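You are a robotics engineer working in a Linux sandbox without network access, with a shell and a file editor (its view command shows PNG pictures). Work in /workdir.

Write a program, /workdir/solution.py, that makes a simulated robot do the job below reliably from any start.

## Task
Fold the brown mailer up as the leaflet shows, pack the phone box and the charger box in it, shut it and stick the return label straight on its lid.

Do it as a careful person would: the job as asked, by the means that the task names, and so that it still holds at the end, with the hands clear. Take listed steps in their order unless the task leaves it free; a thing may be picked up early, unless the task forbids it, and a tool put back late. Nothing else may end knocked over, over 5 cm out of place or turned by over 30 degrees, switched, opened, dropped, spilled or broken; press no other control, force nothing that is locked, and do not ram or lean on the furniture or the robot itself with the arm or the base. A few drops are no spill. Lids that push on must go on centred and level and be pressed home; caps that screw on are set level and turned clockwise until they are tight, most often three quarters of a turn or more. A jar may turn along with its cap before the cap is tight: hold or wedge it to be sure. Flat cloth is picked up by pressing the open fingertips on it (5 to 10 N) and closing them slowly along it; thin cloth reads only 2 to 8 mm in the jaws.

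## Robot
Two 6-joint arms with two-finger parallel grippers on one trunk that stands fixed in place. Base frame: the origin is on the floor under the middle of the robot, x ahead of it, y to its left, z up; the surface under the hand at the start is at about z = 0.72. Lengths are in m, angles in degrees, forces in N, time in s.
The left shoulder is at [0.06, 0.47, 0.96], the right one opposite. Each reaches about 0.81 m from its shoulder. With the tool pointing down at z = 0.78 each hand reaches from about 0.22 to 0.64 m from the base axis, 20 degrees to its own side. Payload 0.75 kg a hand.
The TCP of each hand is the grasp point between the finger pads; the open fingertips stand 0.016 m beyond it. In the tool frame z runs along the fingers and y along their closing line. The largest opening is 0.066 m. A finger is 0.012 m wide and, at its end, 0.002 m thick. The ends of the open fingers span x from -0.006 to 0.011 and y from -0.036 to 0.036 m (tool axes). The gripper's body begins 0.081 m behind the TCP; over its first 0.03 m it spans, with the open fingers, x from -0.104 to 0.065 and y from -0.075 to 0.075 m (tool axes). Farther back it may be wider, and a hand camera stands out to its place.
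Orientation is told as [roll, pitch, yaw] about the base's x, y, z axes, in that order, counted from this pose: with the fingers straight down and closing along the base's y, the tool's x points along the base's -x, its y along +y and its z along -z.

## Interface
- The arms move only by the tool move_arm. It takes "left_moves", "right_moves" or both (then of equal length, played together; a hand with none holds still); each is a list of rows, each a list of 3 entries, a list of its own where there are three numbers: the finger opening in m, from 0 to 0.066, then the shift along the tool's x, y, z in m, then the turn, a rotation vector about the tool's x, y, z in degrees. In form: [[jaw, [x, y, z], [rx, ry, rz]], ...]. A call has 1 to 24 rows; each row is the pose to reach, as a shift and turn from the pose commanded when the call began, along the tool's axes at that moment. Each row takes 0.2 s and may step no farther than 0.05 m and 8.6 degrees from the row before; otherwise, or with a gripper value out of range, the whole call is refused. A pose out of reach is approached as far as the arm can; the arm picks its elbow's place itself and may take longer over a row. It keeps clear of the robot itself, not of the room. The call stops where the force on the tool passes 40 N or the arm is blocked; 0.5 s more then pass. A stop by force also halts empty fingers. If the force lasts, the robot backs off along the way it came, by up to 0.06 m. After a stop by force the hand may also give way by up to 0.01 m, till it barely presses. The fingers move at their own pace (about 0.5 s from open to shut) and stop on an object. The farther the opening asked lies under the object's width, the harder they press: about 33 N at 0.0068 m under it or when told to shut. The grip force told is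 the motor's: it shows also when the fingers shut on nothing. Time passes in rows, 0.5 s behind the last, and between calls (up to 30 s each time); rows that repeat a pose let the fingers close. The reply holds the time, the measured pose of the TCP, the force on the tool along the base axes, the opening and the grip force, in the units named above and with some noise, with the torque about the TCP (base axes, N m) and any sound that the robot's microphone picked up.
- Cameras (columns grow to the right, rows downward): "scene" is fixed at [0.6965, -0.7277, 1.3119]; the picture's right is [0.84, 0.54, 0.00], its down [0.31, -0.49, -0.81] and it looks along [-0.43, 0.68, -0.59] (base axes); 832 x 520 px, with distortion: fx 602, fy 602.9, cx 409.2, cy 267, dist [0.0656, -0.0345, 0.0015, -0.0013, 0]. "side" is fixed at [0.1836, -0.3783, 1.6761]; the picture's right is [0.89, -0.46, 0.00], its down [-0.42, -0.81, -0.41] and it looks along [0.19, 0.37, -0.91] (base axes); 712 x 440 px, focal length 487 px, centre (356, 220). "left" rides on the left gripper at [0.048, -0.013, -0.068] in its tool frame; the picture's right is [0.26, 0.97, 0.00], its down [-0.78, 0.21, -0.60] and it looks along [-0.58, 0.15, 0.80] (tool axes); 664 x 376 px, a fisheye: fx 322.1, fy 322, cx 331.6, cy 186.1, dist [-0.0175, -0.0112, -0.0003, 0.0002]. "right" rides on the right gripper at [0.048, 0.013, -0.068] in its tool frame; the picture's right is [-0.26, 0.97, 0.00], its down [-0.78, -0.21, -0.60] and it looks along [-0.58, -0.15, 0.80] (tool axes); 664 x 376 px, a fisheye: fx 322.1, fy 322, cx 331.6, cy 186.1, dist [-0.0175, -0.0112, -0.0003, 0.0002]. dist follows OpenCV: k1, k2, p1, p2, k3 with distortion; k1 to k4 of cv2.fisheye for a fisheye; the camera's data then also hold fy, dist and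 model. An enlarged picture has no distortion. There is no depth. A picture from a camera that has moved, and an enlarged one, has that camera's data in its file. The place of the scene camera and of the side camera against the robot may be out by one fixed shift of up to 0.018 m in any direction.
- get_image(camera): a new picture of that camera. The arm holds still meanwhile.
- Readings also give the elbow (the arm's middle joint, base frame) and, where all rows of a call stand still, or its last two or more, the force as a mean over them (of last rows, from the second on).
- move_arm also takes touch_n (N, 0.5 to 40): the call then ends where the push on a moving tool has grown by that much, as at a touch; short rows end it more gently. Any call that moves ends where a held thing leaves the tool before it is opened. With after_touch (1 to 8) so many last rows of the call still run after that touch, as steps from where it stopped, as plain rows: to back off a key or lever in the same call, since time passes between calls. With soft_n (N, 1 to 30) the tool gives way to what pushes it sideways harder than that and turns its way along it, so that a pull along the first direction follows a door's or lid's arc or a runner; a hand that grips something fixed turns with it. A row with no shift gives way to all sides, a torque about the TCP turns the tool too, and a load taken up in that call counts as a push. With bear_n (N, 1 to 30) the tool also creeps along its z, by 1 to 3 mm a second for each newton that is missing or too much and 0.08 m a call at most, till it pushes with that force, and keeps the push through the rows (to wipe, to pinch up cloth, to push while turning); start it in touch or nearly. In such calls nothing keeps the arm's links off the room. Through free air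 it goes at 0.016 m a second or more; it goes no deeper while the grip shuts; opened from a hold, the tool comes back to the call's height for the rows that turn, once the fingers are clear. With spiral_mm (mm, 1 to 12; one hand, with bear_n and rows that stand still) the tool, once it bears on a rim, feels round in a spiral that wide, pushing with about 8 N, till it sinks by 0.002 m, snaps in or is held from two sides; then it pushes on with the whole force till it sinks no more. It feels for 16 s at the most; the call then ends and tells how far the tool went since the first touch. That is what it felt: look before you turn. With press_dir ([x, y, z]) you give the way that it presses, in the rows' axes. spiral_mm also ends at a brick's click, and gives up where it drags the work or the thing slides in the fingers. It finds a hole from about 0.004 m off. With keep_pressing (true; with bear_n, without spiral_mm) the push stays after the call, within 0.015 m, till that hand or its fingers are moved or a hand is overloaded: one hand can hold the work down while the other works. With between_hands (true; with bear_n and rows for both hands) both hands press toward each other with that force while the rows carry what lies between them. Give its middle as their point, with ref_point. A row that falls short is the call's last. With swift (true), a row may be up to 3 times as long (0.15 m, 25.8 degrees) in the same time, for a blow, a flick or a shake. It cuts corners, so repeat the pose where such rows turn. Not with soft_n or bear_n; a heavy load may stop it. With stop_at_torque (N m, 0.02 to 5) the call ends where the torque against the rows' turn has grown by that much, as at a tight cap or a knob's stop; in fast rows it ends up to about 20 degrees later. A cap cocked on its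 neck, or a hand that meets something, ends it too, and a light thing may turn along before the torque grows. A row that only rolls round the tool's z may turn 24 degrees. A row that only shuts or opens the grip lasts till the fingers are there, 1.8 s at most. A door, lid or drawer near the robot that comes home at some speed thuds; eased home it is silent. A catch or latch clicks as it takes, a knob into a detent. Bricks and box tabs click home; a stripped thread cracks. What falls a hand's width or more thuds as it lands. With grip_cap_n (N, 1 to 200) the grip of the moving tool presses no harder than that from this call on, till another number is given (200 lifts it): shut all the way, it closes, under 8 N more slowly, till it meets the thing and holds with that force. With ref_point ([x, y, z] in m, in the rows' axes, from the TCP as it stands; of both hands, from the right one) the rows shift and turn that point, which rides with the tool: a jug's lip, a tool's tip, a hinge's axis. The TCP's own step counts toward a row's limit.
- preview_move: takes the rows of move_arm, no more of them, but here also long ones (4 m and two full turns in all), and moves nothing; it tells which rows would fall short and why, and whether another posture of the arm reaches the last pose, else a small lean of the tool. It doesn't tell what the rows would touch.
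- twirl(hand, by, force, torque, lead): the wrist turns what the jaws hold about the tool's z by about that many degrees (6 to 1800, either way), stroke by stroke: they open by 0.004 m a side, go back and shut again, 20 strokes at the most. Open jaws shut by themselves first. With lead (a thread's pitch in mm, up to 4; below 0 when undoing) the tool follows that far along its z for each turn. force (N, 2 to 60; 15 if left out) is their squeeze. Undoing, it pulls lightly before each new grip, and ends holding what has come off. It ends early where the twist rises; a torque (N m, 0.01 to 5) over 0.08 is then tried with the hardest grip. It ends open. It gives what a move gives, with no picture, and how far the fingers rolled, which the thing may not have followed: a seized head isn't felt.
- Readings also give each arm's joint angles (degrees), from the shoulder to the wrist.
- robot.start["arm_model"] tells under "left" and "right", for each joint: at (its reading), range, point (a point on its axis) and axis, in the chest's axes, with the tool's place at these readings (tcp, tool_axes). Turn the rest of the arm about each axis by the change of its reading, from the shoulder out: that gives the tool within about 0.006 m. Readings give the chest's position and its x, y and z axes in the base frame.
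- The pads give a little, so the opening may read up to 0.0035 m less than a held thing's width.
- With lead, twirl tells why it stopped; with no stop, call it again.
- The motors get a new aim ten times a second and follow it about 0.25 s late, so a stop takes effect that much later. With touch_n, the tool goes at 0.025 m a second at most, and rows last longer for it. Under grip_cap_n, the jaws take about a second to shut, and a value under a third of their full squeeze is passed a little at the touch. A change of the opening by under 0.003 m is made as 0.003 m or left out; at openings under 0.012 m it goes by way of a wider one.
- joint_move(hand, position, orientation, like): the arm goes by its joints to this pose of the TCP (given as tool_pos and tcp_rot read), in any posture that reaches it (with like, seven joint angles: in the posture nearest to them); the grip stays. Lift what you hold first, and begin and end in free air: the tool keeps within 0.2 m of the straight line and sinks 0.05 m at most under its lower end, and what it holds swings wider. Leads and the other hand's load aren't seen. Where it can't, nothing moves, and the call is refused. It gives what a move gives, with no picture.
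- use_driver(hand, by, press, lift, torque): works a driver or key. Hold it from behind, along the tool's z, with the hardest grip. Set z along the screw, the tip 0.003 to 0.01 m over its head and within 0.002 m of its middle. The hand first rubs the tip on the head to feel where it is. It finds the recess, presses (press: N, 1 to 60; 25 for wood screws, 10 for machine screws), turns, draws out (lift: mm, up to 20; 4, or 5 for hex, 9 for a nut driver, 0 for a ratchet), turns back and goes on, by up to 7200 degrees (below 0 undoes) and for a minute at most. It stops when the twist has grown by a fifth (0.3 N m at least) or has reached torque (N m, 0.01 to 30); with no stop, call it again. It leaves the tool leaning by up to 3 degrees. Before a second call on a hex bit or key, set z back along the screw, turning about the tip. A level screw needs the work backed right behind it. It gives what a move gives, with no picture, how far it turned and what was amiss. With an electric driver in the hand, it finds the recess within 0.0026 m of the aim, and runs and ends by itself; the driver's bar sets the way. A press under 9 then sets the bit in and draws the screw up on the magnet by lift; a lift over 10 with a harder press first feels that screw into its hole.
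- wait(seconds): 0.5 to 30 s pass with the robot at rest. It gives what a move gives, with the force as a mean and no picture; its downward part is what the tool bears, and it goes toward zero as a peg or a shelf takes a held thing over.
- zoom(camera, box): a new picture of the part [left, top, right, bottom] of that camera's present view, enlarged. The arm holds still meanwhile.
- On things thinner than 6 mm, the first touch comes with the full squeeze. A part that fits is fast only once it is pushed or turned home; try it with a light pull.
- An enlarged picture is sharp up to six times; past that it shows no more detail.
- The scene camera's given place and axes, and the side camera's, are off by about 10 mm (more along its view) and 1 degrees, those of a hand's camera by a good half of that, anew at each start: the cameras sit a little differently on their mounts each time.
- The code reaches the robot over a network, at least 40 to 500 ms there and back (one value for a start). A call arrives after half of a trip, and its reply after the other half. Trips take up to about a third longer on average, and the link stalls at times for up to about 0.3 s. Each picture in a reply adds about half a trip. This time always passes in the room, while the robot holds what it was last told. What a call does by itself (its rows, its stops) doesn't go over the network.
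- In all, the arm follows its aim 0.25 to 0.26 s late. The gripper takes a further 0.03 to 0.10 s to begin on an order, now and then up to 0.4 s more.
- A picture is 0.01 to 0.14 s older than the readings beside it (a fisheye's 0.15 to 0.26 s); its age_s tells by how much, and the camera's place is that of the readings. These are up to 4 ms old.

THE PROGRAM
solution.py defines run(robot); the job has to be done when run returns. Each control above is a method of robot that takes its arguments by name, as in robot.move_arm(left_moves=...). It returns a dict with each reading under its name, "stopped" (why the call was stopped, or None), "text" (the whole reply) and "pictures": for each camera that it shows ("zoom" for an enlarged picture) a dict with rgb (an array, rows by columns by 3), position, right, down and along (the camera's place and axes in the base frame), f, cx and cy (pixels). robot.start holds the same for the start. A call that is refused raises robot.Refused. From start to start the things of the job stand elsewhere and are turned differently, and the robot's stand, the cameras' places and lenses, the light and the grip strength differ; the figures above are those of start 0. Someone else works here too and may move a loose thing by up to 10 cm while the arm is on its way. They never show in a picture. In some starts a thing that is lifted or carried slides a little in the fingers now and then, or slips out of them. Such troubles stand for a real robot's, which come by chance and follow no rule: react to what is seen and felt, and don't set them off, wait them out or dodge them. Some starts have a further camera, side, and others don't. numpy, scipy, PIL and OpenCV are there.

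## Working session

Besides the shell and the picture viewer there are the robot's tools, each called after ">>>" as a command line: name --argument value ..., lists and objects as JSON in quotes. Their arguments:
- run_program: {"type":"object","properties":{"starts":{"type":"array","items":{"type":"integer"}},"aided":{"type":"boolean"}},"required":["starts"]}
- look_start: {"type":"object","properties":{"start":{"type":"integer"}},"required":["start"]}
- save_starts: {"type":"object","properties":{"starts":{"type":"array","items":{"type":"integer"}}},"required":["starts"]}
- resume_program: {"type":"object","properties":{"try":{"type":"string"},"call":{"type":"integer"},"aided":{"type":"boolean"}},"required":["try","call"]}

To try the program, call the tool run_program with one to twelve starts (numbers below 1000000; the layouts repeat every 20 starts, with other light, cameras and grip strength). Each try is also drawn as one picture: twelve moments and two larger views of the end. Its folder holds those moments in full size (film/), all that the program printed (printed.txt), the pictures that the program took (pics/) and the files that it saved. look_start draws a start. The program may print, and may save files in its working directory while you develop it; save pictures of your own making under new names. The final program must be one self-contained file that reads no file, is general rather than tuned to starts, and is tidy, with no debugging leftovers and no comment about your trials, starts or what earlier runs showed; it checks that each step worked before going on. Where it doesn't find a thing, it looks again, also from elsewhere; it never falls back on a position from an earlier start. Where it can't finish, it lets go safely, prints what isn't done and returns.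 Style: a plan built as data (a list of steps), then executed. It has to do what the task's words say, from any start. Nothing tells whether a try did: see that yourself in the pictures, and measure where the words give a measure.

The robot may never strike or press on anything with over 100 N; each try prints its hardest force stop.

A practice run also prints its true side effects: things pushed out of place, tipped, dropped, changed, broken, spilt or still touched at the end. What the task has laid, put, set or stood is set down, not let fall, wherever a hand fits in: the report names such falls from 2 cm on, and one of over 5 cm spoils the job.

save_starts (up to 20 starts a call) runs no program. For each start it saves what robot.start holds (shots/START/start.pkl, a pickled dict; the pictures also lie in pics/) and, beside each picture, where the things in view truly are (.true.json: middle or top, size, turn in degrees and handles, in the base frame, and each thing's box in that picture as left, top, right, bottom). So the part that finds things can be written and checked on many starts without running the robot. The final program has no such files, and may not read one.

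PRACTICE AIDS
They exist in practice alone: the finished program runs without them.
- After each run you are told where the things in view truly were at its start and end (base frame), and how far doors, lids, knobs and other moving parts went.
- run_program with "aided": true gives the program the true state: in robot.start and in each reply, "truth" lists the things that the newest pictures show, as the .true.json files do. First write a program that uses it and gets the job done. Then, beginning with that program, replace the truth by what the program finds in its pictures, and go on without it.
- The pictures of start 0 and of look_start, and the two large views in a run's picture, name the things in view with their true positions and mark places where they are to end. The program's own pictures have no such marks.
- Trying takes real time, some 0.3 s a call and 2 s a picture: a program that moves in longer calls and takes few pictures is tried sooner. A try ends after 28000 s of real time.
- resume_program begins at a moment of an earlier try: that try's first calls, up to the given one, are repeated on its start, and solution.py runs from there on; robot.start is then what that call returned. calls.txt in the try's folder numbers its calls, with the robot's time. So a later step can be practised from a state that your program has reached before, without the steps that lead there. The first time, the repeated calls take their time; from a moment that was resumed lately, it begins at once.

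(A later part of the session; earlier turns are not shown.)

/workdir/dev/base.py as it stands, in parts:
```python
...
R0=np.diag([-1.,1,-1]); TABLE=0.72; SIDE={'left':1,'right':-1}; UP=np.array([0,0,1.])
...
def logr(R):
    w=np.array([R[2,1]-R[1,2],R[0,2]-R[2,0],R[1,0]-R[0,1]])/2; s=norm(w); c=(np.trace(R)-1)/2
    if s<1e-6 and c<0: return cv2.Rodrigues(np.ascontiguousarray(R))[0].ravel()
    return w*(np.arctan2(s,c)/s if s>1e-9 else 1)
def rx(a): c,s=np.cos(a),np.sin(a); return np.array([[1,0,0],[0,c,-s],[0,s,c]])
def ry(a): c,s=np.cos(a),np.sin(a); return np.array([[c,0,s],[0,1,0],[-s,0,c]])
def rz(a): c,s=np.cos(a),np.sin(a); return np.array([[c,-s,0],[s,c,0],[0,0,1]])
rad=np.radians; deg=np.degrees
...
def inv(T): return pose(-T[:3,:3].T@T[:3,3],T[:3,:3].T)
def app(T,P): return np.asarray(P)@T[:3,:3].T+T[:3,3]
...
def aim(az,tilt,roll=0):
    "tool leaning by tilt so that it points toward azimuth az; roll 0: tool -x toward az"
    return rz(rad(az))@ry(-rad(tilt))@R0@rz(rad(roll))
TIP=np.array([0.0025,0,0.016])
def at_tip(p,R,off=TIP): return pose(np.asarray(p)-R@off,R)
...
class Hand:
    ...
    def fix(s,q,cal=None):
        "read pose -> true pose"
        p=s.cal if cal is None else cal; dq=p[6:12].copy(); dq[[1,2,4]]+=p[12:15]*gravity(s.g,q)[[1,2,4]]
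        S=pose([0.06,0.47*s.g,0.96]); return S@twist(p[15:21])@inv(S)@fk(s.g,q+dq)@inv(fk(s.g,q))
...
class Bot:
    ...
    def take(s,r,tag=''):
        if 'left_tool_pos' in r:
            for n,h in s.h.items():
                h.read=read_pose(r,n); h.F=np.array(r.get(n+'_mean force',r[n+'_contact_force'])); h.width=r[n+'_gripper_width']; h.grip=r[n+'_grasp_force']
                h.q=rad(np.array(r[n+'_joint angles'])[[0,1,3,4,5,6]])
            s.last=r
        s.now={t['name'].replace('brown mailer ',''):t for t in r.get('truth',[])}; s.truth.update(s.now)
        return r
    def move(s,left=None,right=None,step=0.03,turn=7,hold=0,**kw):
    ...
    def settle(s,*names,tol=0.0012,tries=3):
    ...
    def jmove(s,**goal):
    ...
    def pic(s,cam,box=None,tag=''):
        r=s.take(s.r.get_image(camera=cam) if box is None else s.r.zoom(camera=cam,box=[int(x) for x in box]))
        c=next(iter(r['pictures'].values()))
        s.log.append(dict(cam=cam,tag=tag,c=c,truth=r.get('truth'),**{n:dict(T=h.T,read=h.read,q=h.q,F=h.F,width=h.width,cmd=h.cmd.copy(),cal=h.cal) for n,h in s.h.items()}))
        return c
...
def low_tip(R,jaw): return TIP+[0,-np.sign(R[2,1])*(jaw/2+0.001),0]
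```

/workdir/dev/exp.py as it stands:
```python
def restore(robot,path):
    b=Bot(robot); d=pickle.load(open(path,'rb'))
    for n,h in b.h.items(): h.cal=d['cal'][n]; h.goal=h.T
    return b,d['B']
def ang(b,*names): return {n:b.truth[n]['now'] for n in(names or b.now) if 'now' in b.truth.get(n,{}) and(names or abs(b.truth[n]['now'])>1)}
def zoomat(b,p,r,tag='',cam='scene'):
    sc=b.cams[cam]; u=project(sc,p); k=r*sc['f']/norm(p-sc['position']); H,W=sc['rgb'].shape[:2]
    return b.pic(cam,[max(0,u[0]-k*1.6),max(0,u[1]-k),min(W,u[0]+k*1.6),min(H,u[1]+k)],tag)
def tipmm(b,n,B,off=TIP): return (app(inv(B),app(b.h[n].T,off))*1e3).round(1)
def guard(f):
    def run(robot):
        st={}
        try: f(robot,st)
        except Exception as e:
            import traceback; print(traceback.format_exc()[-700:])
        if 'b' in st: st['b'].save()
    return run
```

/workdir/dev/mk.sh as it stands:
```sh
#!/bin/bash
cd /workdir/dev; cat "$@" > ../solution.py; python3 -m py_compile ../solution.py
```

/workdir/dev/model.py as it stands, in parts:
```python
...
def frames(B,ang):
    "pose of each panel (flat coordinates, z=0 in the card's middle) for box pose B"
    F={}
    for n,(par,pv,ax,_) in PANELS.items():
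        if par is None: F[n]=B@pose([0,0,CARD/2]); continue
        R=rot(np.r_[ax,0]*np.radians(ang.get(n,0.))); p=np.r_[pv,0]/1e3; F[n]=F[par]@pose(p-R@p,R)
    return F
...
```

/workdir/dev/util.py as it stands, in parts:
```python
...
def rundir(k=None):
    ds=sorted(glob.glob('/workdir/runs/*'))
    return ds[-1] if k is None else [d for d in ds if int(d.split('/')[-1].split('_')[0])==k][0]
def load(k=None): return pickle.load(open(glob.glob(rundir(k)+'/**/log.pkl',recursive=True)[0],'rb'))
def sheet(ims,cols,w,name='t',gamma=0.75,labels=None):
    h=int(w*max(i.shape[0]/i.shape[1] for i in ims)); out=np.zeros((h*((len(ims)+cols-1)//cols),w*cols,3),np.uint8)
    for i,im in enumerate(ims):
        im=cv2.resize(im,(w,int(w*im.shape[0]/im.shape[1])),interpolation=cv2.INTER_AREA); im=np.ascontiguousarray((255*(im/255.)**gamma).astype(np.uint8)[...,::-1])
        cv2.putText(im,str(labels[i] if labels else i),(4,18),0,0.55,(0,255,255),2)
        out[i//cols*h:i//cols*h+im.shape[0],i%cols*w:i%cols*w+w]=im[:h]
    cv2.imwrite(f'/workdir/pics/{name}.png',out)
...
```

>>> resume_program --try "007_start19" --call 32 --aided true

```text
start 19: the program ran to its end; ended at 149 s after 60 calls; force stops 0; side effects: pa box left back ear is still touched; picture: runs/016_start19/film.png
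truly, at the start (base frame, m): brown mailer middle [0.336, -0.048, 0.721], turned -86.0 degrees; phone box middle [0.507, 0.196, 0.729], turned 116.0 degrees; brown mailer inside top [0.34, -0.048, 0.723], turned -86.0 degrees; charger box middle [0.275, 0.219, 0.729], turned -125.0 degrees; return label middle [0.404, -0.301, 0.795], turned -118.0 degrees; brown mailer right outer wall middle [0.345, -0.176, 0.721], turned to -0.0 degrees (shut 90.0, open 0.0); brown mailer right front ear middle [0.26, -0.173, 0.721], turned to -0.0 degrees (shut 90.0, open 0.0); brown mailer right wall top middle [0.347, -0.209, 0.721], turned to 0.0 degrees (shut 90.0, open 0.0); brown mailer front wall middle [0.251, -0.054, 0.721], turned to 0.0 degrees (shut 90.0, open 0.0); brown mailer right back ear middle [0.429, -0.162, 0.721], turned to 0.0 degrees (shut 90.0, open 0.0); brown mailer back wall middle [0.422, -0.043, 0.721], turned to -0.0 degrees (shut 90.0, open 0.0); brown mailer left wall top middle [0.326, 0.112, 0.721], turned to 0.0 degrees (shut 90.0, open 0.0); brown mailer left outer wall middle [0.328, 0.08, 0.721], turned to -0.0 degrees (shut 90.0, open 0.0); brown mailer left inner wall middle [0.324, 0.145, 0.721], turned to 0.0 degrees (shut 90.0, open 0.0); brown mailer right inner wall middle [0.349, -0.241, 0.721], turned to 0.0 degrees (shut 90.0, open 0.0); brown mailer left back ear middle [0.413, 0.077, 0.721], turned to 0.0 degrees (shut 90.0, open 0.0)
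truly, at the end (base frame, m): brown mailer middle [0.331, -0.09, 0.722], turned -88.0 degrees; phone box middle [0.507, 0.196, 0.729], turned 116.0 degrees; brown mailer inside top [0.335, -0.09, 0.723], turned -88.0 degrees; charger box middle [0.275, 0.219, 0.729], turned -125.0 degrees; return label middle [0.404, -0.301, 0.795], turned -118.0 degrees; brown mailer left back ear middle [0.411, 0.033, 0.721], turned to -0.0 degrees (shut 90.0, open 0.0); brown mailer left wall top middle [0.325, 0.071, 0.722], turned to -0.9 degrees (shut 90.0, open 0.0); brown mailer left outer wall middle [0.326, 0.038, 0.722], turned to 0.1 degrees (shut 90.0, open 0.0); brown mailer left inner wall middle [0.324, 0.103, 0.725], turned to 8.0 degrees (shut 90.0, open 0.0); brown mailer left lid wing middle [0.498, 0.024, 0.722], turned to 0.2 degrees (shut 90.0, open 0.0); brown mailer back wall middle [0.417, -0.087, 0.722], turned to 0.0 degrees (shut 90.0, open 0.0); brown mailer left front ear middle [0.242, 0.027, 0.722], turned to 0.2 degrees (shut 90.0, open 0.0); brown mailer lid middle [0.501, -0.084, 0.722], turned to -0.0 degrees (shut 90.0, open 0.0); brown mailer front wall middle [0.245, -0.093, 0.722], turned to 0.1 degrees (shut 90.0, open 0.0); brown mailer tuck flap middle [0.582, -0.082, 0.722], turned to 0.1 degrees (shut 90.0, open 0.0); label feeder middle [0.442, -0.321, 0.757], turned -118.0 degrees
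truly, parts that move: brown mailer right outer wall turns from 90 (shut) to 0 (open) degrees: -0 at the start, -0 to -0 on the way, -0 at the end; brown mailer right front ear turns from 90 (shut) to 0 (open) degrees: -0 at the start, -0 to -0 on the way, -0 at the end; brown mailer right wall top turns from 90 (shut) to 0 (open) degrees: 0 at the start, 0 to 0 on the way, 0 at the end; brown mailer front wall turns from 90 (shut) to 0 (open) degrees: 0 at the start, 0 to 0.1 on the way, 0.1 at the end; brown mailer right back ear turns from 90 (shut) to 0 (open) degrees: 0 at the start, 0 to 0.4 on the way, 0.4 at the end; brown mailer back wall turns from 90 (shut) to 0 (open) degrees: -0 at the start, -0.1 to 0.1 on the way, 0 at the end; brown mailer left wall top turns from 90 (shut) to 0 (open) degrees: 0 at the start, -3.7 to 11.7 on the way, -0.9 at the end; brown mailer left outer wall turns from 90 (shut) to 0 (open) degrees: -0 at the start, -1.2 to 0.3 on the way, 0.1 at the end
1, 'wall top': 11.7} [0.337, -0.048]
rot32 [  2.  156.7   2.3] 0.0585 4.9 {'inner wall': 28.1, 'wall top': 7.7} [0.338, -0.051]
open [  2.4 154.4   1.8] 0.065 0.0 {'inner wall': 8.7} [0.338, -0.052]
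back [ -2.2 155.4   1.9] 0.0659 0.0 {'inner wall': 8.7} [0.338, -0.051]
fold0 [  6.5 153.3   6.3] 0.0343 25.1 {'inner wall': 14.9, 'wall top': -1.1} [0.34, -0.078]
free0 [ -0.4 155.6   2.1] 0.0659 1.0 {'inner wall': 4.2, 'wall top': -3.7} [0.335, -0.074]
fold15 [  2.4 162.9   1.9] 0.0106 0.0 {'inner wall': 4.3, 'wall top': -3.4, 'outer wall': -1.2} [0.337, -0.07]
free15 [ -0.1 156.5   2.3] 0.0659 0.1 {'inner wall': 4.3, 'wall top': -3.6, 'outer wall': -1.1} [0.331, -0.077]
fold30 [  0.7 159.8   2. ] 0.0095 0.2 {'inner wall': 4.3, 'wall top': -3.4, 'outer wall': -1.2} [0.333, -0.077]
free30 [ -0.7 156.3   2.1] 0.0659 0.2 {'inner wall': 4.3, 'wall top': -3.5, 'outer wall': -1.1} [0.33, -0.08]
20s [  3.8 153.7  97.4] 0.0657 0.1 {'inner wall': 7.5, 'wall top': -1.3} [0.33, -0.079]
down [80.4 82.9  5. ] 0.0652 0.1 {'wall top': -1.3, 'inner wall': 7.5} [0.33, -0.079]
squeeze [80.1 85.5  4.5] 0.0599 1.4 {'wall top': -1.3, 'inner wall': 7.5} [0.33, -0.077]
rot8 [80.  85.3  4.1] 0.0561 0.1 {'wall top': -1.3, 'inner wall': 7.5} [0.33, -0.077]
rot20 [79.9 84.8  3.9] 0.0556 0.1 {'wall top': -1.3, 'inner wall': 7.5} [0.33, -0.077]
rot32 [80.1 84.3  4. ] 0.0545 0.0 {'wall top': -1.3, 'inner wall': 7.5} [0.33, -0.077]
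open [80.3 81.3  4. ] 0.0647 0.2 {'wall top': -1.2, 'inner wall': 7.6} [0.331, -0.08]
back [78.7 83.8  4.4] 0.0659 0.0 {'wall top': -1.2, 'inner wall': 7.6} [0.33, -0.08]
fold0 [81.8 91.2  4.1] 0.0118 0.1 {'wall top': -1.1, 'inner wall': 7.8} [0.336, -0.08]
free0 [76.3 81.5  4.7] 0.0659 0.0 {'inner wall': 7.9} [0.332, -0.088]
fold15 [75.4 88.4  3.8] 0.0092 0.0 {'inner wall': 8.0} [0.334, -0.083]
free15 [71.9 81.2  4.3] 0.0659 1.2 {'inner wall': 8.0} [0.331, -0.09]
Traceback (most recent call last):
  File "solution.py", line 298, in run
    try: f(robot,st)
         ~^^^^^^^^^^
  File "solution.py", line 323, in run
    b.move(left=[W(3,a,0.066),W(3,a,0.04),W(3,a,0.025),W(3,a,0.012)],turn=5,hold=2); rep(f'fold{a}')
    ~~~~~~^^^^^^^^^^^^^^^^^^^^^^^^^^^^^^^^^^^^^^^^^^^^^^^^^^^^^^^^^^^^^^^^^^^^^^^^^
  File "solution.py", line 120, in move
    if bad>0: raise ValueError(f'out of range {n} {bad:.3f} {deg(q1).round()}')
              ^^^^^^^^^^^^^^^^^^^^^^^^^^^^^^^^^^^^^^^^^^^^^^^^^^^^^^^^^^^^^^^^^
ValueError: out of range left 0.026 [ 63.  72.  37. -36.  90.  63.]
```

```bash
cd /workdir/dev; cat > e4.py <<'E'
@guard
def run(robot,st):
    b,B=restore(robot,'/workdir/runs/007_start19/cal.pkl'); st['b']=b
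    Rb=B[:3,:3]; P=lambda u,v,z:app(B,np.array([u,v,z])/1e3); h=b.h['left']
    R=lambda a:Rb@rx(rad(a))@aim(0,0,0)
    s=-np.sign(R(0)[1,1]); A=lambda j:TIP+[0,s*(j/2+0.001),0]
    W=lambda z,a,j,f=None:(at_tip(P(0,157,z),R(a),A(j)),j,f)
    def rep(t): b.pic('left',tag=t); a=ang(b); print(t,h.width,h.grip,{k[5:]:v for k,v in a.items()},b.truth['brown mailer']['centre'][:2])
    b.jmove(left=W(60,-2.4,0.066)[:2])
    b.move(left=W(10,-2.4,0.066),step=0.01,hold=1); b.settle('left')
    h.at=A(0.066)
    b.move(left=[W(3,-2.4,0.066),W(3,-2.4,0.066,[0,0,-10])],step=0.004,hold=1)
    J=0.0625
    b.move(left=[W(3,-2.4,J)],step=0.004,hold=3)
    b.move(left=[W(3,a,j) for a,j in((8,J-0.003),(20,J-0.003),(32,J-0.006),(42,J-0.009))],turn=3,hold=1); rep('rot')
    b.move(left=[W(3,42,0.066),W(3,42,0.066,[0,0,0]),W(60,30,0.066)],turn=3,hold=2); rep('open'); h.at=TIP
    Rh=Rb@aim(90,25,0); Rs=Rb@aim(-90,45,-90); J=0.04; off=low_tip(Rs,J)
    b.move(left=W(90,0,0.066))
    b.jmove(right=(at_tip(P(0,-30,40),Rh),0.06),left=(at_tip(P(0,232,60),Rs,off),J))
    b.move(right=at_tip(P(0,-30,10),Rh),left=at_tip(P(0,232,5),Rs,off),step=0.01,hold=1); b.settle('left','right')
    b.move(right=[at_tip(P(0,-30,4.5),Rh),(None,None,[0,0,-10])],step=0.004,hold=1)
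    b.move(left=at_tip(P(0,208,4),Rs,off),step=0.006,hold=1); rep('under')
    arc=lambda a,r=42:P(0,162+r*np.cos(rad(a))+2.5*np.sin(rad(a)),1.4+r*np.sin(rad(a))-2.5*np.cos(rad(a)))
    last=8
    for X in(45,70,100,130,160):
        b.move(left=[at_tip(arc(a),Rs,off) for a in np.linspace(last,X,8)],step=0.008,hold=2); rep(f'at {X}')
        last=max(10,X-70)
        b.move(left=[at_tip(arc(a),Rs,off) for a in np.linspace(X,last,8)],step=0.008,hold=2); rep(f'back {last}')
    b.take(robot.wait(seconds=10)); rep('10s'); b.take(robot.wait(seconds=30)); rep('40s')
E
./mk.sh base.py model.py calib.py exp.py e4.py
```

```text
(no output)
```

>>> resume_program --try "007_start19" --call 32 --aided true

```text
start 19: the program ran to its end; ended at 167 s after 42 calls; force stops 0; side effects: pa box is still touched; picture: runs/017_start19/film.png
truly, at the start (base frame, m): brown mailer middle [0.336, -0.048, 0.721], turned -86.0 degrees; phone box middle [0.507, 0.196, 0.729], turned 116.0 degrees; brown mailer inside top [0.34, -0.048, 0.723], turned -86.0 degrees; charger box middle [0.275, 0.219, 0.729], turned -125.0 degrees; return label middle [0.404, -0.301, 0.795], turned -118.0 degrees; brown mailer right outer wall middle [0.345, -0.176, 0.721], turned to -0.0 degrees (shut 90.0, open 0.0); brown mailer right front ear middle [0.26, -0.173, 0.721], turned to -0.0 degrees (shut 90.0, open 0.0); brown mailer right wall top middle [0.347, -0.209, 0.721], turned to 0.0 degrees (shut 90.0, open 0.0); brown mailer front wall middle [0.251, -0.054, 0.721], turned to 0.0 degrees (shut 90.0, open 0.0); brown mailer right back ear middle [0.429, -0.162, 0.721], turned to 0.0 degrees (shut 90.0, open 0.0); brown mailer back wall middle [0.422, -0.043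, 0.721], turned to -0.0 degrees (shut 90.0, open 0.0); brown mailer left wall top middle [0.326, 0.112, 0.721], turned to 0.0 degrees (shut 90.0, open 0.0); brown mailer left outer wall middle [0.328, 0.08, 0.721], turned to -0.0 degrees (shut 90.0, open 0.0); brown mailer left inner wall middle [0.324, 0.145, 0.721], turned to 0.0 degrees (shut 90.0, open 0.0); brown mailer right inner wall middle [0.349, -0.241, 0.721], turned to 0.0 degrees (shut 90.0, open 0.0); brown mailer left back ear middle [0.413, 0.077, 0.721], turned to 0.0 degrees (shut 90.0, open 0.0)
truly, at the end (base frame, m): brown mailer middle [0.333, -0.044, 0.721], turned -87.0 degrees; phone box middle [0.507, 0.196, 0.729], turned 116.0 degrees; brown mailer inside top [0.337, -0.044, 0.723], turned -87.0 degrees; charger box middle [0.275, 0.219, 0.729], turned -125.0 degrees; return label middle [0.404, -0.301, 0.795], turned -118.0 degrees; brown mailer left wall top middle [0.325, 0.117, 0.722], turned to -0.1 degrees (shut 90.0, open 0.0); brown mailer left outer wall middle [0.326, 0.084, 0.722], turned to 0.1 degrees (shut 90.0, open 0.0); brown mailer left inner wall middle [0.323, 0.149, 0.722], turned to 0.1 degrees (shut 90.0, open 0.0); brown mailer right outer wall middle [0.34, -0.172, 0.722], turned to 0.5 degrees (shut 90.0, open 0.0); brown mailer back wall middle [0.419, -0.039, 0.721], turned to -0.0 degrees (shut 90.0, open 0.0); brown mailer front wall middle [0.248, -0.049, 0.722], turned to 0.1 degrees (shut 90.0, open 0.0); brown mailer right back ear middle [0.424, -0.159, 0.722], turned to 0.6 degrees (shut 90.0, open 0.0); brown mailer left back ear middle [0.411, 0.08, 0.722], turned to 0.0 degrees (shut 90.0, open 0.0); brown mailer left front ear middle [0.242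, 0.071, 0.722], turned to 0.0 degrees (shut 90.0, open 0.0); brown mailer right front ear middle [0.255, -0.168, 0.722], turned to 0.7 degrees (shut 90.0, open 0.0); brown mailer right wall top middle [0.342, -0.205, 0.722], turned to 0.8 degrees (shut 90.0, open 0.0)
truly, parts that move: brown mailer right outer wall turns from 90 (shut) to 0 (open) degrees: -0 at the start, -0 to 0.6 on the way, 0.5 at the end; brown mailer right front ear turns from 90 (shut) to 0 (open) degrees: -0 at the start, -0 to 0.8 on the way, 0.7 at the end; brown mailer right wall top turns from 90 (shut) to 0 (open) degrees: 0 at the start, 0 to 0.8 on the way, 0.8 at the end; brown mailer front wall turns from 90 (shut) to 0 (open) degrees: 0 at the start, 0 to 0.2 on the way, 0.1 at the end; brown mailer right back ear turns from 90 (shut) to 0 (open) degrees: 0 at the start, 0 to 0.6 on the way, 0.6 at the end; brown mailer back wall turns from 90 (shut) to 0 (open) degrees: -0 at the start, -0.8 to -0 on the way, -0 at the end; brown mailer left wall top turns from 90 (shut) to 0 (open) degrees: 0 at the start, -0.4 to 0.6 on the way, -0.1 at the end; brown mailer left outer wall turns from 90 (shut) to 0 (open) degrees: -0 at the start, -0.5 to 0.1 on the way, 0.1 at the end
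rot 0.0522 0.1 {} [0.337, -0.049]
open 0.0659 0.0 {} [0.333, -0.047]
under 0.04 0.0 {} [0.333, -0.045]
at 45 0.04 0.1 {} [0.333, -0.045]
back 10 0.04 0.1 {} [0.333, -0.045]
at 70 0.04 0.1 {} [0.333, -0.045]
back 10 0.04 0.1 {} [0.333, -0.045]
at 100 0.04 0.0 {} [0.333, -0.045]
back 30 0.04 0.0 {} [0.333, -0.045]
at 130 0.04 0.0 {} [0.333, -0.045]
back 60 0.04 0.0 {} [0.333, -0.045]
at 160 0.04 0.1 {} [0.333, -0.045]
back 90 0.04 0.1 {} [0.333, -0.045]
10s 0.04 0.1 {} [0.333, -0.044]
40s 0.04 0.1 {} [0.333, -0.044]
```

```bash
cd /workdir/dev; head -8 ../runs/016_start19/printed.txt; cat > a6.py <<'E'
exec(open('base.py').read()); from util import *
d=pickle.load(open('/workdir/runs/007_start19/cal.pkl','rb')); B=d['B']; h=Hand('left'); h.cal=d['cal']['left']
for k in(16,17):
    M=pickle.load(open(rundir(k)+'/mlog.pkl','rb'))
    for m in M[:8]:
        T=inv(B)@h.fix(m['q'])@m['read']; print(k,m['t'],[(app(T,TIP+[0,s*0.034,0])*1e3).round(1) for s in(-1,1)],m['F'])
L=load(16)[:5]+load(17)[:1]
sheet([l['c']['rgb'] for l in L],3,660,labels=[l['tag'] for l in L])
E
python3 a6.py
```

```text
down [ -0.1 156.8   2.2] 0.0658 0.0 {} [0.336, -0.048]
squeeze [  0.  157.6   2. ] 0.063 0.1 {} [0.336, -0.047]
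rot8 [  0.2 157.8   2.1] 0.0623 5.7 {'inner wall': 5.8, 'wall top': 5.8} [0.336, -0.047]
rot20 [  0.  157.5   2.1] 0.0617 4.5 {'inner wall': 12.1, 'wall top': 11.7} [0.337, -0.048]
rot32 [  2.  156.7   2.3] 0.0585 4.9 {'inner wall': 28.1, 'wall top': 7.7} [0.338, -0.051]
open [  2.4 154.4   1.8] 0.065 0.0 {'inner wall': 8.7} [0.338, -0.052]
back [ -2.2 155.4   1.9] 0.0659 0.0 {'inner wall': 8.7} [0.338, -0.051]
fold0 [  6.5 153.3   6.3] 0.0343 25.1 {'inner wall': 14.9, 'wall top': -1.1} [0.34, -0.078]
16 59.7 [array([  3.6, 154.7,  61. ]), array([  3.3, 222.6,  57.9])] [-2.5  3.9  1.8]
16 61.6 [array([  0.8, 157.2,   8.5]), array([  0.7, 225.1,   5.6])] [-0.9  1.9  2.1]
16 62.7 [array([  1.3, 157.9,   8.6]), array([  1.3, 225.8,   6. ])] [ 3.  -2.  -2.2]
16 63.8 [array([  0.8, 157.1,   9. ]), array([  0.7, 225.1,   6.4])] [ 1.1 -0.9 -2.9]
16 65.7 [array([ -0.1, 156.7,   2.2]), array([  0.1, 224.6,  -0.6])] [-0.6 -0.6 10.8]
16 67.5 [array([ -0. , 156.1,   2.1]), array([  0.4, 224. ,  -0.4])] [-3.23  2.94 11.85]
16 69.6 [array([  0.2, 156. ,   1.9]), array([  0.7, 223.3,  11.7])] [-4.2  7.3 14.5]
16 71.6 [array([  0. , 155.5,   1.4]), array([ -0. , 219.4,  24.5])] [-4.9  8.8 14.3]
17 59.7 [array([  4.1, 154.5,  61.1]), array([  3.8, 222.4,  58.2])] [-2.3  3.9  1.8]
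17 61.6 [array([  2.7, 157.5,   8.5]), array([  2.3, 225.5,   5.7])] [-0.1  1.5  2.1]
17 62.7 [array([  1.2, 157. ,   8.5]), array([  1.4, 224.9,   5.6])] [ 3.3 -2.5 -2.4]
17 63.8 [array([ -0.2, 156.3,  10.5]), array([  0. , 224.3,   7.8])] [ 4.  -4.1 -3.1]
17 65.7 [array([ -1.3, 158.2,   1.9]), array([ -0.8, 226.2,  -0.3])] [-2.2  0.6 10.1]
17 67.2 [array([ -1.2, 156.9,   2. ]), array([ -0.3, 224.9,   0.1])] [-3.24  3.77 12.09]
17 71.3 [array([  2. , 152.4,  -2.9]), array([  1.8, 203.8,  41.7])] [-3.7 11.4 14.3]
17 74.4 [array([ -1.3, 156.1,  57.2]), array([ -0.8, 214.9,  91.3])] [ 3.57 -5.85 -2.34]
```

View /workdir/pics/t.png

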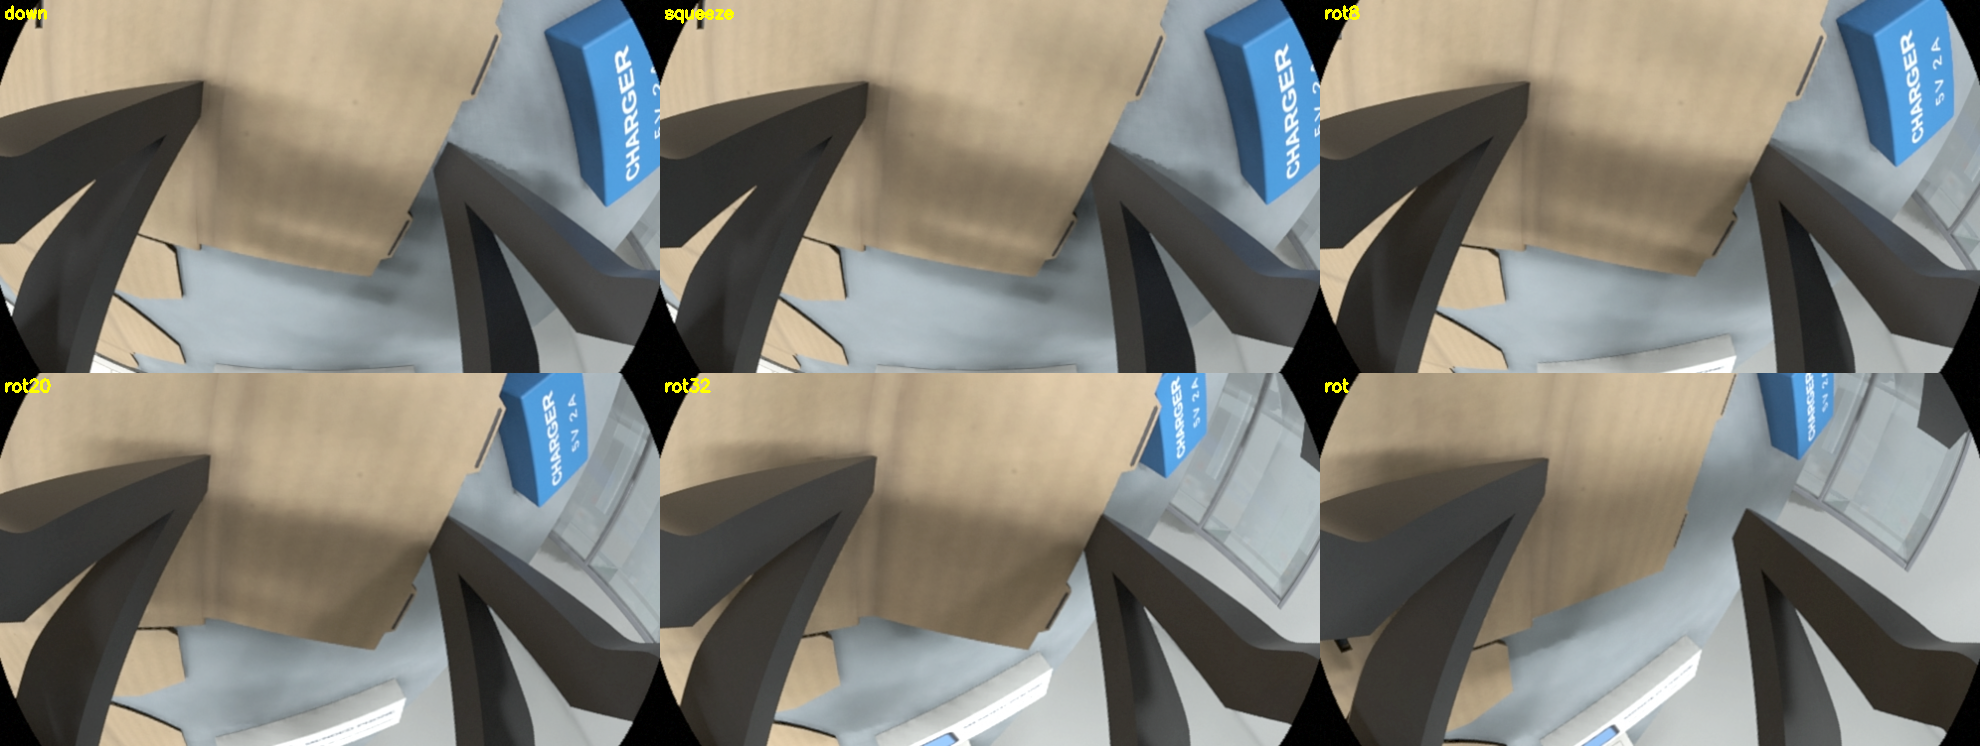

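```bash
cd /workdir/dev; python3 - <<'E'
s=open('e4.py').read()
s=s.replace("""    J=0.0625
    b.move(left=[W(3,-2.4,J)],step=0.004,hold=3)
    b.move(left=[W(3,a,j) for a,j in((8,J-0.003),(20,J-0.003),(32,J-0.006),(42,J-0.009))],turn=3,hold=1); rep('rot')
""","""    h.jaw=0; b.move(left=W(3,-2.4,0.062)[0],hold=3,grip_cap_n=5); rep('shut'); J=h.width
    b.move(left=[W(3,a,j)[0] for a,j in((8,J),(20,J-0.001),(32,J-0.003),(42,J-0.006))],turn=3,hold=1); rep('rot')
    if b.truth['left inner wall']['now']<10: return
    h.jaw=h.width
""")
open('e4.py','w').write(s)
E
./mk.sh base.py model.py calib.py exp.py e4.py
```

```text
(no output)
```

>>> resume_program --try "007_start19" --call 32 --aided true

```text
start 19: the program ran to its end; ended at 169 s after 44 calls; force stops 0; side effects: pa box is still touched; pa box left inner is still touched; picture: runs/018_start19/film.png
truly, at the start (base frame, m): brown mailer middle [0.336, -0.048, 0.721], turned -86.0 degrees; phone box middle [0.507, 0.196, 0.729], turned 116.0 degrees; brown mailer inside top [0.34, -0.048, 0.723], turned -86.0 degrees; charger box middle [0.275, 0.219, 0.729], turned -125.0 degrees; return label middle [0.404, -0.301, 0.795], turned -118.0 degrees; brown mailer right outer wall middle [0.345, -0.176, 0.721], turned to -0.0 degrees (shut 90.0, open 0.0); brown mailer right front ear middle [0.26, -0.173, 0.721], turned to -0.0 degrees (shut 90.0, open 0.0); brown mailer right wall top middle [0.347, -0.209, 0.721], turned to 0.0 degrees (shut 90.0, open 0.0); brown mailer front wall middle [0.251, -0.054, 0.721], turned to 0.0 degrees (shut 90.0, open 0.0); brown mailer right back ear middle [0.429, -0.162, 0.721], turned to 0.0 degrees (shut 90.0, open 0.0); brown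 mailer back wall middle [0.422, -0.043, 0.721], turned to -0.0 degrees (shut 90.0, open 0.0); brown mailer left wall top middle [0.326, 0.112, 0.721], turned to 0.0 degrees (shut 90.0, open 0.0); brown mailer left outer wall middle [0.328, 0.08, 0.721], turned to -0.0 degrees (shut 90.0, open 0.0); brown mailer left inner wall middle [0.324, 0.145, 0.721], turned to 0.0 degrees (shut 90.0, open 0.0); brown mailer right inner wall middle [0.349, -0.241, 0.721], turned to 0.0 degrees (shut 90.0, open 0.0); brown mailer left back ear middle [0.413, 0.077, 0.721], turned to 0.0 degrees (shut 90.0, open 0.0)
truly, at the end (base frame, m): brown mailer middle [0.338, -0.052, 0.721], turned -87.0 degrees; phone box middle [0.507, 0.196, 0.729], turned 116.0 degrees; brown mailer inside top [0.342, -0.052, 0.723], turned -87.0 degrees; charger box middle [0.275, 0.219, 0.729], turned -125.0 degrees; return label middle [0.404, -0.301, 0.795], turned -118.0 degrees; brown mailer left inner wall middle [0.329, 0.123, 0.775], turned to 16.7 degrees (shut 90.0, open 0.0); brown mailer left wall top middle [0.33, 0.1, 0.752], turned to 1.3 degrees (shut 90.0, open 0.0); brown mailer left outer wall middle [0.332, 0.072, 0.736], turned to 29.0 degrees (shut 90.0, open 0.0); brown mailer front wall middle [0.253, -0.057, 0.722], turned to 0.1 degrees (shut 90.0, open 0.0); brown mailer back wall middle [0.424, -0.048, 0.722], turned to -0.0 degrees (shut 90.0, open 0.0); brown mailer right outer wall middle [0.345, -0.18, 0.722], turned to 0.0 degrees (shut 90.0, open 0.0); brown mailer left front ear middle [0.247, 0.063, 0.722], turned to 0.0 degrees (shut 90.0, open 0.0); brown mailer right front ear middle [0.26, -0.177, 0.722], turned to 0.0 degrees (shut 90.0, open 0.0); brown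 mailer left back ear middle [0.416, 0.072, 0.722], turned to 0.0 degrees (shut 90.0, open 0.0); brown mailer right back ear middle [0.43, -0.167, 0.722], turned to 0.0 degrees (shut 90.0, open 0.0); brown mailer right wall top middle [0.347, -0.213, 0.722], turned to -0.0 degrees (shut 90.0, open 0.0)
truly, parts that move: brown mailer right outer wall turns from 90 (shut) to 0 (open) degrees: -0 at the start, -0 to -0 on the way, 0 at the end; brown mailer right front ear turns from 90 (shut) to 0 (open) degrees: -0 at the start, -0 to -0 on the way, 0 at the end; brown mailer right wall top turns from 90 (shut) to 0 (open) degrees: 0 at the start, 0 to 0 on the way, -0 at the end; brown mailer front wall turns from 90 (shut) to 0 (open) degrees: 0 at the start, 0 to 0.1 on the way, 0.1 at the end; brown mailer right back ear turns from 90 (shut) to 0 (open) degrees: 0 at the start, 0 to 0 on the way, 0 at the end; brown mailer back wall turns from 90 (shut) to 0 (open) degrees: -0 at the start, -0 to -0 on the way, -0 at the end; brown mailer left wall top turns from 90 (shut) to 0 (open) degrees: 0 at the start, 0 to 7.3 on the way, 1.3 at the end; brown mailer left outer wall turns from 90 (shut) to 0 (open) degrees: -0 at the start, -0.1 to 38.5 on the way, 29 at the end
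shut 0.061 6.0 {} [0.336, -0.048]
rot 0.0589 3.6 {'inner wall': 39.5, 'wall top': 6.9} [0.337, -0.051]
open 0.0659 0.1 {'inner wall': 15.8} [0.337, -0.051]
under 0.04 0.1 {'inner wall': 15.8} [0.337, -0.051]
at 45 0.0402 0.4 {'inner wall': 23.5, 'wall top': 4.5, 'outer wall': 6.7} [0.338, -0.051]
back 10 0.04 0.0 {'inner wall': 17.8, 'wall top': 1.3} [0.338, -0.051]
at 70 0.0403 0.4 {'inner wall': 26.9, 'wall top': 6.9, 'outer wall': 13.2} [0.338, -0.051]
back 10 0.04 0.0 {'inner wall': 17.8, 'wall top': 1.3} [0.338, -0.051]
at 100 0.0405 0.6 {'inner wall': 25.7, 'wall top': 7.2, 'outer wall': 27.8} [0.338, -0.051]
back 30 0.04 0.0 {'inner wall': 17.8, 'wall top': 1.3, 'outer wall': 10.6} [0.338, -0.051]
at 130 0.0403 0.3 {'wall top': 2.6, 'inner wall': 17.3, 'outer wall': 38.5} [0.338, -0.052]
back 60 0.04 0.0 {'inner wall': 17.0, 'wall top': 1.5, 'outer wall': 17.4} [0.338, -0.052]
at 160 0.0403 0.7 {'outer wall': 33.9, 'inner wall': 17.0} [0.338, -0.052]
back 90 0.04 0.3 {'inner wall': 16.7, 'outer wall': 28.4} [0.338, -0.052]
10s 0.04 0.1 {'inner wall': 16.7, 'outer wall': 28.4} [0.338, -0.052]
40s 0.04 0.4 {'inner wall': 16.7, 'wall top': 1.3, 'outer wall': 29.0} [0.338, -0.052]
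```

```bash
cd /workdir/dev; cat > e4.py <<'E'
@guard
def run(robot,st):
    b,B=restore(robot,'/workdir/runs/007_start19/cal.pkl'); st['b']=b
    Rb=B[:3,:3]; P=lambda u,v,z:app(B,np.array([u,v,z])/1e3); h=b.h['left']
    R=lambda a:Rb@rx(rad(a))@aim(0,25,0)
    s=-np.sign(R(0)[1,1]); A=lambda j:TIP+[0,s*(j/2+0.001),0]
    W=lambda z,a,j,f=None:(at_tip(P(80,85,z+2),R(a),A(j)),j,f)
    def rep(t): b.pic('left',tag=t); a=ang(b); print(t,h.width,h.grip,{k[5:]:v for k,v in a.items()})
    b.jmove(left=W(60,-2.4,0.066)[:2])
    b.move(left=W(10,-2.4,0.066),step=0.01,hold=1); b.settle('left')
    h.at=A(0.066)
    b.move(left=[W(3,-2.4,0.066),W(3,-2.4,0.066,[0,0,-10])],step=0.004,hold=1)
    h.jaw=0; b.move(left=W(3,-2.4,0.061)[0],hold=3,grip_cap_n=5); rep('shut'); J=h.width
    b.move(left=[W(3,a,j)[0] for a,j in((8,J),(20,J-0.001),(29,J-0.003))],turn=3,hold=1); rep('rot')
    if b.truth['left back ear']['now']<10: return
    h.jaw=h.width
    b.move(left=[W(3,29,0.066),W(3,29,0.066,[0,0,0]),W(60,20,0.066)],turn=3,hold=2); rep('open'); h.at=TIP
    Rh=Rb@aim(90,25,0); Rs=Rb@aim(-90,45,-90); J=0.04; off=low_tip(Rs,J)
    b.move(left=W(90,0,0.066))
    b.jmove(right=(at_tip(P(56,-50,40),Rh),0.06),left=(at_tip(P(80,158,60),Rs,off),J))
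    b.move(right=at_tip(P(56,-50,10),Rh),left=at_tip(P(80,158,5),Rs,off),step=0.01,hold=1); b.settle('left','right')
    b.move(right=[at_tip(P(56,-50,4.5),Rh),(None,None,[0,0,-10])],step=0.004,hold=1)
    b.move(left=at_tip(P(80,138,4),Rs,off),step=0.006,hold=1); rep('under')
    arc=lambda a,r=38:P(80,94.9+r*np.cos(rad(a))+2.5*np.sin(rad(a)),1.4+r*np.sin(rad(a))-2.5*np.cos(rad(a)))
    Rt=lambda a:Rb@aim(-90,np.interp(a,[60,160],[45,25]),-90)
    last=8
    for X in(60,90,115,140,160,175):
        b.move(left=[at_tip(arc(a),Rt(a),off) for a in np.linspace(last,X,8)],step=0.008,hold=2); rep(f'at {X}')
        last=max(10,X*0.45-10)
        b.move(left=[at_tip(arc(a),Rt(a),off) for a in np.linspace(X,last,8)],step=0.008,hold=2); rep(f'back {last}')
    b.take(robot.wait(seconds=10)); rep('10s'); b.take(robot.wait(seconds=30)); rep('40s')
E
./mk.sh base.py model.py calib.py exp.py e4.py
```

```text
(no output)
```

>>> resume_program --try "007_start19" --call 32 --aided true

```text
start 19: the program ran to its end; ended at 180 s after 49 calls; force stops 0; side effects: pa box is still touched; picture: runs/019_start19/film.png
truly, at the start (base frame, m): brown mailer middle [0.336, -0.048, 0.721], turned -86.0 degrees; phone box middle [0.507, 0.196, 0.729], turned 116.0 degrees; brown mailer inside top [0.34, -0.048, 0.723], turned -86.0 degrees; charger box middle [0.275, 0.219, 0.729], turned -125.0 degrees; return label middle [0.404, -0.301, 0.795], turned -118.0 degrees; brown mailer right outer wall middle [0.345, -0.176, 0.721], turned to -0.0 degrees (shut 90.0, open 0.0); brown mailer right front ear middle [0.26, -0.173, 0.721], turned to -0.0 degrees (shut 90.0, open 0.0); brown mailer right wall top middle [0.347, -0.209, 0.721], turned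 to 0.0 degrees (shut 90.0, open 0.0); brown mailer front wall middle [0.251, -0.054, 0.721], turned to 0.0 degrees (shut 90.0, open 0.0); brown mailer right back ear middle [0.429, -0.162, 0.721], turned to 0.0 degrees (shut 90.0, open 0.0); brown mailer back wall middle [0.422, -0.043, 0.721], turned to -0.0 degrees (shut 90.0, open 0.0); brown mailer left wall top middle [0.326, 0.112, 0.721], turned to 0.0 degrees (shut 90.0, open 0.0); brown mailer left outer wall middle [0.328, 0.08, 0.721], turned to -0.0 degrees (shut 90.0, open 0.0); brown mailer left inner wall middle [0.324, 0.145, 0.721], turned to 0.0 degrees (shut 90.0, open 0.0); brown mailer right inner wall middle [0.349, -0.241, 0.721], turned to 0.0 degrees (shut 90.0, open 0.0); brown mailer left back ear middle [0.413, 0.077, 0.721], turned to 0.0 degrees (shut 90.0, open 0.0)
truly, at the end (base frame, m): brown mailer middle [0.337, -0.053, 0.721], turned -87.0 degrees; phone box middle [0.507, 0.196, 0.729], turned 116.0 degrees; brown mailer inside top [0.341, -0.053, 0.723], turned -87.0 degrees; charger box middle [0.275, 0.219, 0.729], turned -125.0 degrees; return label middle [0.404, -0.301, 0.795], turned -118.0 degrees; brown mailer left back ear middle [0.416, 0.046, 0.746], turned to 92.2 degrees (shut 90.0, open 0.0); brown mailer back wall middle [0.423, -0.048, 0.721], turned to 0.0 degrees (shut 90.0, open 0.0); brown mailer right back ear middle [0.428, -0.168, 0.722], turned to 0.0 degrees (shut 90.0, open 0.0); brown mailer right outer wall middle [0.344, -0.181, 0.722], turned to 0.0 degrees (shut 90.0, open 0.0); brown mailer left outer wall middle [0.33, 0.075, 0.722], turned to 0.0 degrees (shut 90.0, open 0.0); brown mailer left wall top middle [0.328, 0.108, 0.722], turned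 to -0.0 degrees (shut 90.0, open 0.0); brown mailer left lid wing middle [0.502, 0.065, 0.722], turned to 0.1 degrees (shut 90.0, open 0.0); brown mailer lid middle [0.507, -0.044, 0.722], turned to -0.0 degrees (shut 90.0, open 0.0); brown mailer right wall top middle [0.346, -0.214, 0.722], turned to -0.0 degrees (shut 90.0, open 0.0); brown mailer right lid wing middle [0.514, -0.152, 0.722], turned to 0.0 degrees (shut 90.0, open 0.0); brown mailer left inner wall middle [0.326, 0.14, 0.722], turned to -0.0 degrees (shut 90.0, open 0.0)
truly, parts that move: brown mailer right outer wall turns from 90 (shut) to 0 (open) degrees: -0 at the start, -0 to 0.1 on the way, 0 at the end; brown mailer right front ear turns from 90 (shut) to 0 (open) degrees: -0 at the start, -0 to -0 on the way, -0 at the end; brown mailer right wall top turns from 90 (shut) to 0 (open) degrees: 0 at the start, 0 to 0 on the way, -0 at the end; brown mailer front wall turns from 90 (shut) to 0 (open) degrees: 0 at the start, 0 to 0 on the way, 0 at the end; brown mailer right back ear turns from 90 (shut) to 0 (open) degrees: 0 at the start, 0 to 0 on the way, 0 at the end; brown mailer back wall turns from 90 (shut) to 0 (open) degrees: -0 at the start, -0 to -0 on the way, 0 at the end; brown mailer left wall top turns from 90 (shut) to 0 (open) degrees: 0 at the start, 0 to 0 on the way, -0 at the end; brown mailer left outer wall turns from 90 (shut) to 0 (open) degrees: -0 at the start, -0 to 0.1 on the way, 0 at the end
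shut 0.0595 7.0 {}
rot 0.0538 7.0 {'back ear': 32.9}
open 0.0659 0.0 {'back ear': 11.8}
under 0.0391 0.0 {'back ear': 11.8}
at 60 0.0392 0.4 {'back ear': 45.7}
back 17.0 0.0391 0.1 {'back ear': 21.3}
at 90 0.0391 0.7 {'back ear': 80.1}
back 30.5 0.0391 0.0 {'back ear': 40.6}
at 115 0.0391 0.5 {'back ear': 103.9}
back 41.75 0.0391 0.0 {'back ear': 53.9}
at 140 0.0391 0.1 {'back ear': 132.3}
back 53.0 0.0391 0.0 {'back ear': 70.0}
at 160 0.0391 0.0 {'back ear': 151.4}
back 62.0 0.0391 0.0 {'back ear': 81.5}
at 175 0.0389 0.0 {'back ear': 167.9}
back 68.75 0.0391 0.1 {'back ear': 92.2}
10s 0.0391 0.0 {'back ear': 92.2}
40s 0.0391 0.1 {'back ear': 92.2}
```

```bash
cd /workdir/dev; cat > steps.py <<'E'
MIRROR=np.diag([1.,-1,1])
def lean(u=0,v=0,spin=0):
    "tool leaning toward +v by v, then toward +u by u; spin 0: closing along v"
    return ry(rad(u))@rx(-rad(v))@rz(rad(spin))@R0
def lean2(v=0,u=0,spin=0): return rx(-rad(v))@ry(rad(u))@rz(rad(spin))@R0
class Side:
    "left-hand box coordinates in mm, mirrored for the right hand"
    def __init__(s,b,name): s.b=b; s.n=name; s.h=b.h[name]; s.g=SIDE[name]; s.M=MIRROR if s.g<0 else np.eye(3)
    def off(s,jaw,f): return TIP+[0,s.g*f*(jaw/2+1)/1e3,0]
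    def pose(s,p,R,jaw=0,f=0): return s.b.B@at_tip(s.M@np.asarray(p,float)/1e3,s.M@R@s.M,s.off(jaw,f))
    def at(s,p,R,jaw=0,f=0,push=None): return (s.pose(p,R,jaw,f),jaw/1e3,None if push is None else s.b.B[:3,:3]@s.M@np.asarray(push,float))
    def go(s,way,**kw): return s.b.move(**{s.n:way},**kw)
    def tip(s,f=0): return (s.M@app(inv(s.b.B),app(s.h.T,s.off(s.h.width*1e3,f)))*1e3).round(1)
    def reach(s,p,R,jaw=0,f=0,up=60):
        s.b.jmove(**{s.n:s.at(np.add(p,[0,0,up]),R,jaw,f)[:2]}); s.go(s.at(p,R,jaw,f),step=0.015,hold=1); s.b.settle(s.n)
    def rise(s,dz=80,jaw=None):
        T=s.h.goal.copy(); T[2,3]+=dz/1e3; s.go([(None,None,[0,0,0]),(T,jaw)],step=0.02); s.h.at=TIP
    def press(s,p,R,jaw,f=0,force=10):
        s.reach(np.add(p,[0,0,7]),R,jaw,f); s.h.at=s.off(jaw,f)
        s.go([s.at(p,R,jaw,f),s.at(p,R,jaw,f,[0,0,-force])],step=0.004,hold=1)
def pinch(s,p,R,f,top):
    "finger f presses at p, the other takes the flap's edge; R(a): tool turned by a about p"
    s.press(p,R(-2.4),66,f)
    s.h.jaw=0; s.go(s.pose(p,R(-2.4),62,f),hold=3,grip_cap_n=5); J=s.h.width*1e3; print('pinch',J,s.h.grip,s.tip(f),s.tip(-f))
    s.go([s.pose(p,R(a),J-8*(a/50)**2,f) for a in np.linspace(5,top,6)],turn=3,hold=1); look(s.b,s.n,'pinched')
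    s.h.jaw=s.h.width; s.go(s.at(p,R(top),66,f),hold=2)
E
cat >> exp.py <<'E'
import json
def true_B(b):
    T=b.now; c0=CENT
    A={SHORT[k]:v['now'] for k,v in b.truth.items() if k in SHORT and 'now' in v}; F=frames(np.eye(4),A)
    ks=[k for k in T if k in SHORT and abs(T[k]['centre'][2]-0.7215)<0.002]
    P=np.array([[0,0]]+[app(F[SHORT[k]],np.r_[c0[SHORT[k]],0]/1e3)[:2] for k in ks]); Q=np.array([b.truth['brown mailer']['centre'][:2]]+[T[k]['centre'][:2] for k in ks])
    f=lambda x:np.r_[(P@rz(x[2])[:2,:2].T+x[:2]-Q).ravel(),0.05*(x[2]-rad(b.truth['brown mailer']['yaw']+90))]
    x=least_squares(f,[0,0,0]).x; return pose([x[0],x[1],TABLE],rz(x[2]))
SHORT={'front wall':'front','back wall':'back','lid':'lid','tuck flap':'tuck'}
CENT={'front':(-85.6,0),'back':(85.9,0),'lid':(170.2,0),'tuck':(251.5,0)}
for w,s,g in(('left','L',1),('right','R',-1)):
    for a,k,c in(('front ear','front_ear',(-84.5,119.5)),('back ear','back_ear',(84.5,119.5)),('lid wing','wing',(171.5,109)),('outer wall','outer',(0,127.7)),('wall top','top',(0,160.7)),('inner wall','inner',(0,192.7))):
        SHORT[w+' '+a]=k+s; CENT[k+s]=(c[0],c[1]*g)
def look(b,cam,tag='',quiet=False):
    b.pic(cam,tag=tag); A={SHORT[k]:v['now'] for k,v in b.now.items() if k in SHORT and abs(v.get('now',0))>1.5}
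    D=inv(b.B)@b.dB@true_B(b)
    if not quiet: print(tag,' '.join(f'{k}={v:.0f}' for k,v in A.items()),'| moved',(D[:2,3]*1e3).round(1),deg(logr(D[:3,:3])[2]).round(1))
def follow(b): b.B=b.dB@true_B(b)
def begin(robot,st,path,start):
    b,B=restore(robot,path); st['b']=b; b.B=B
    x,y,a=json.load(open('/workdir/poses.json'))[str(start%20)]; b.dB=B@inv(pose([x,y,TABLE],rz(a)))
    return b,Side(b,'left'),Side(b,'right')
E
cat > e5.py <<'E'
@guard
def run(robot,st):
    b,L,R=begin(robot,st,'/workdir/runs/007_start19/cal.pkl',19)
    look(b,'scene','start')
    pinch(L,(50.5,105,3),lambda a:lean(-a,0,-90),-1,50); look(b,'scene','open')
    L.go([(None,None,[0,0,0]),L.at((40,125,20),lean(-50,0,-90),66,-1),L.at((30,170,60),lean(-50,0,-90),66,-1)],step=0.01); look(b,'scene','free'); look(b,'left')
E
./mk.sh base.py model.py calib.py exp.py steps.py e5.py
```

```text
(no output)
```

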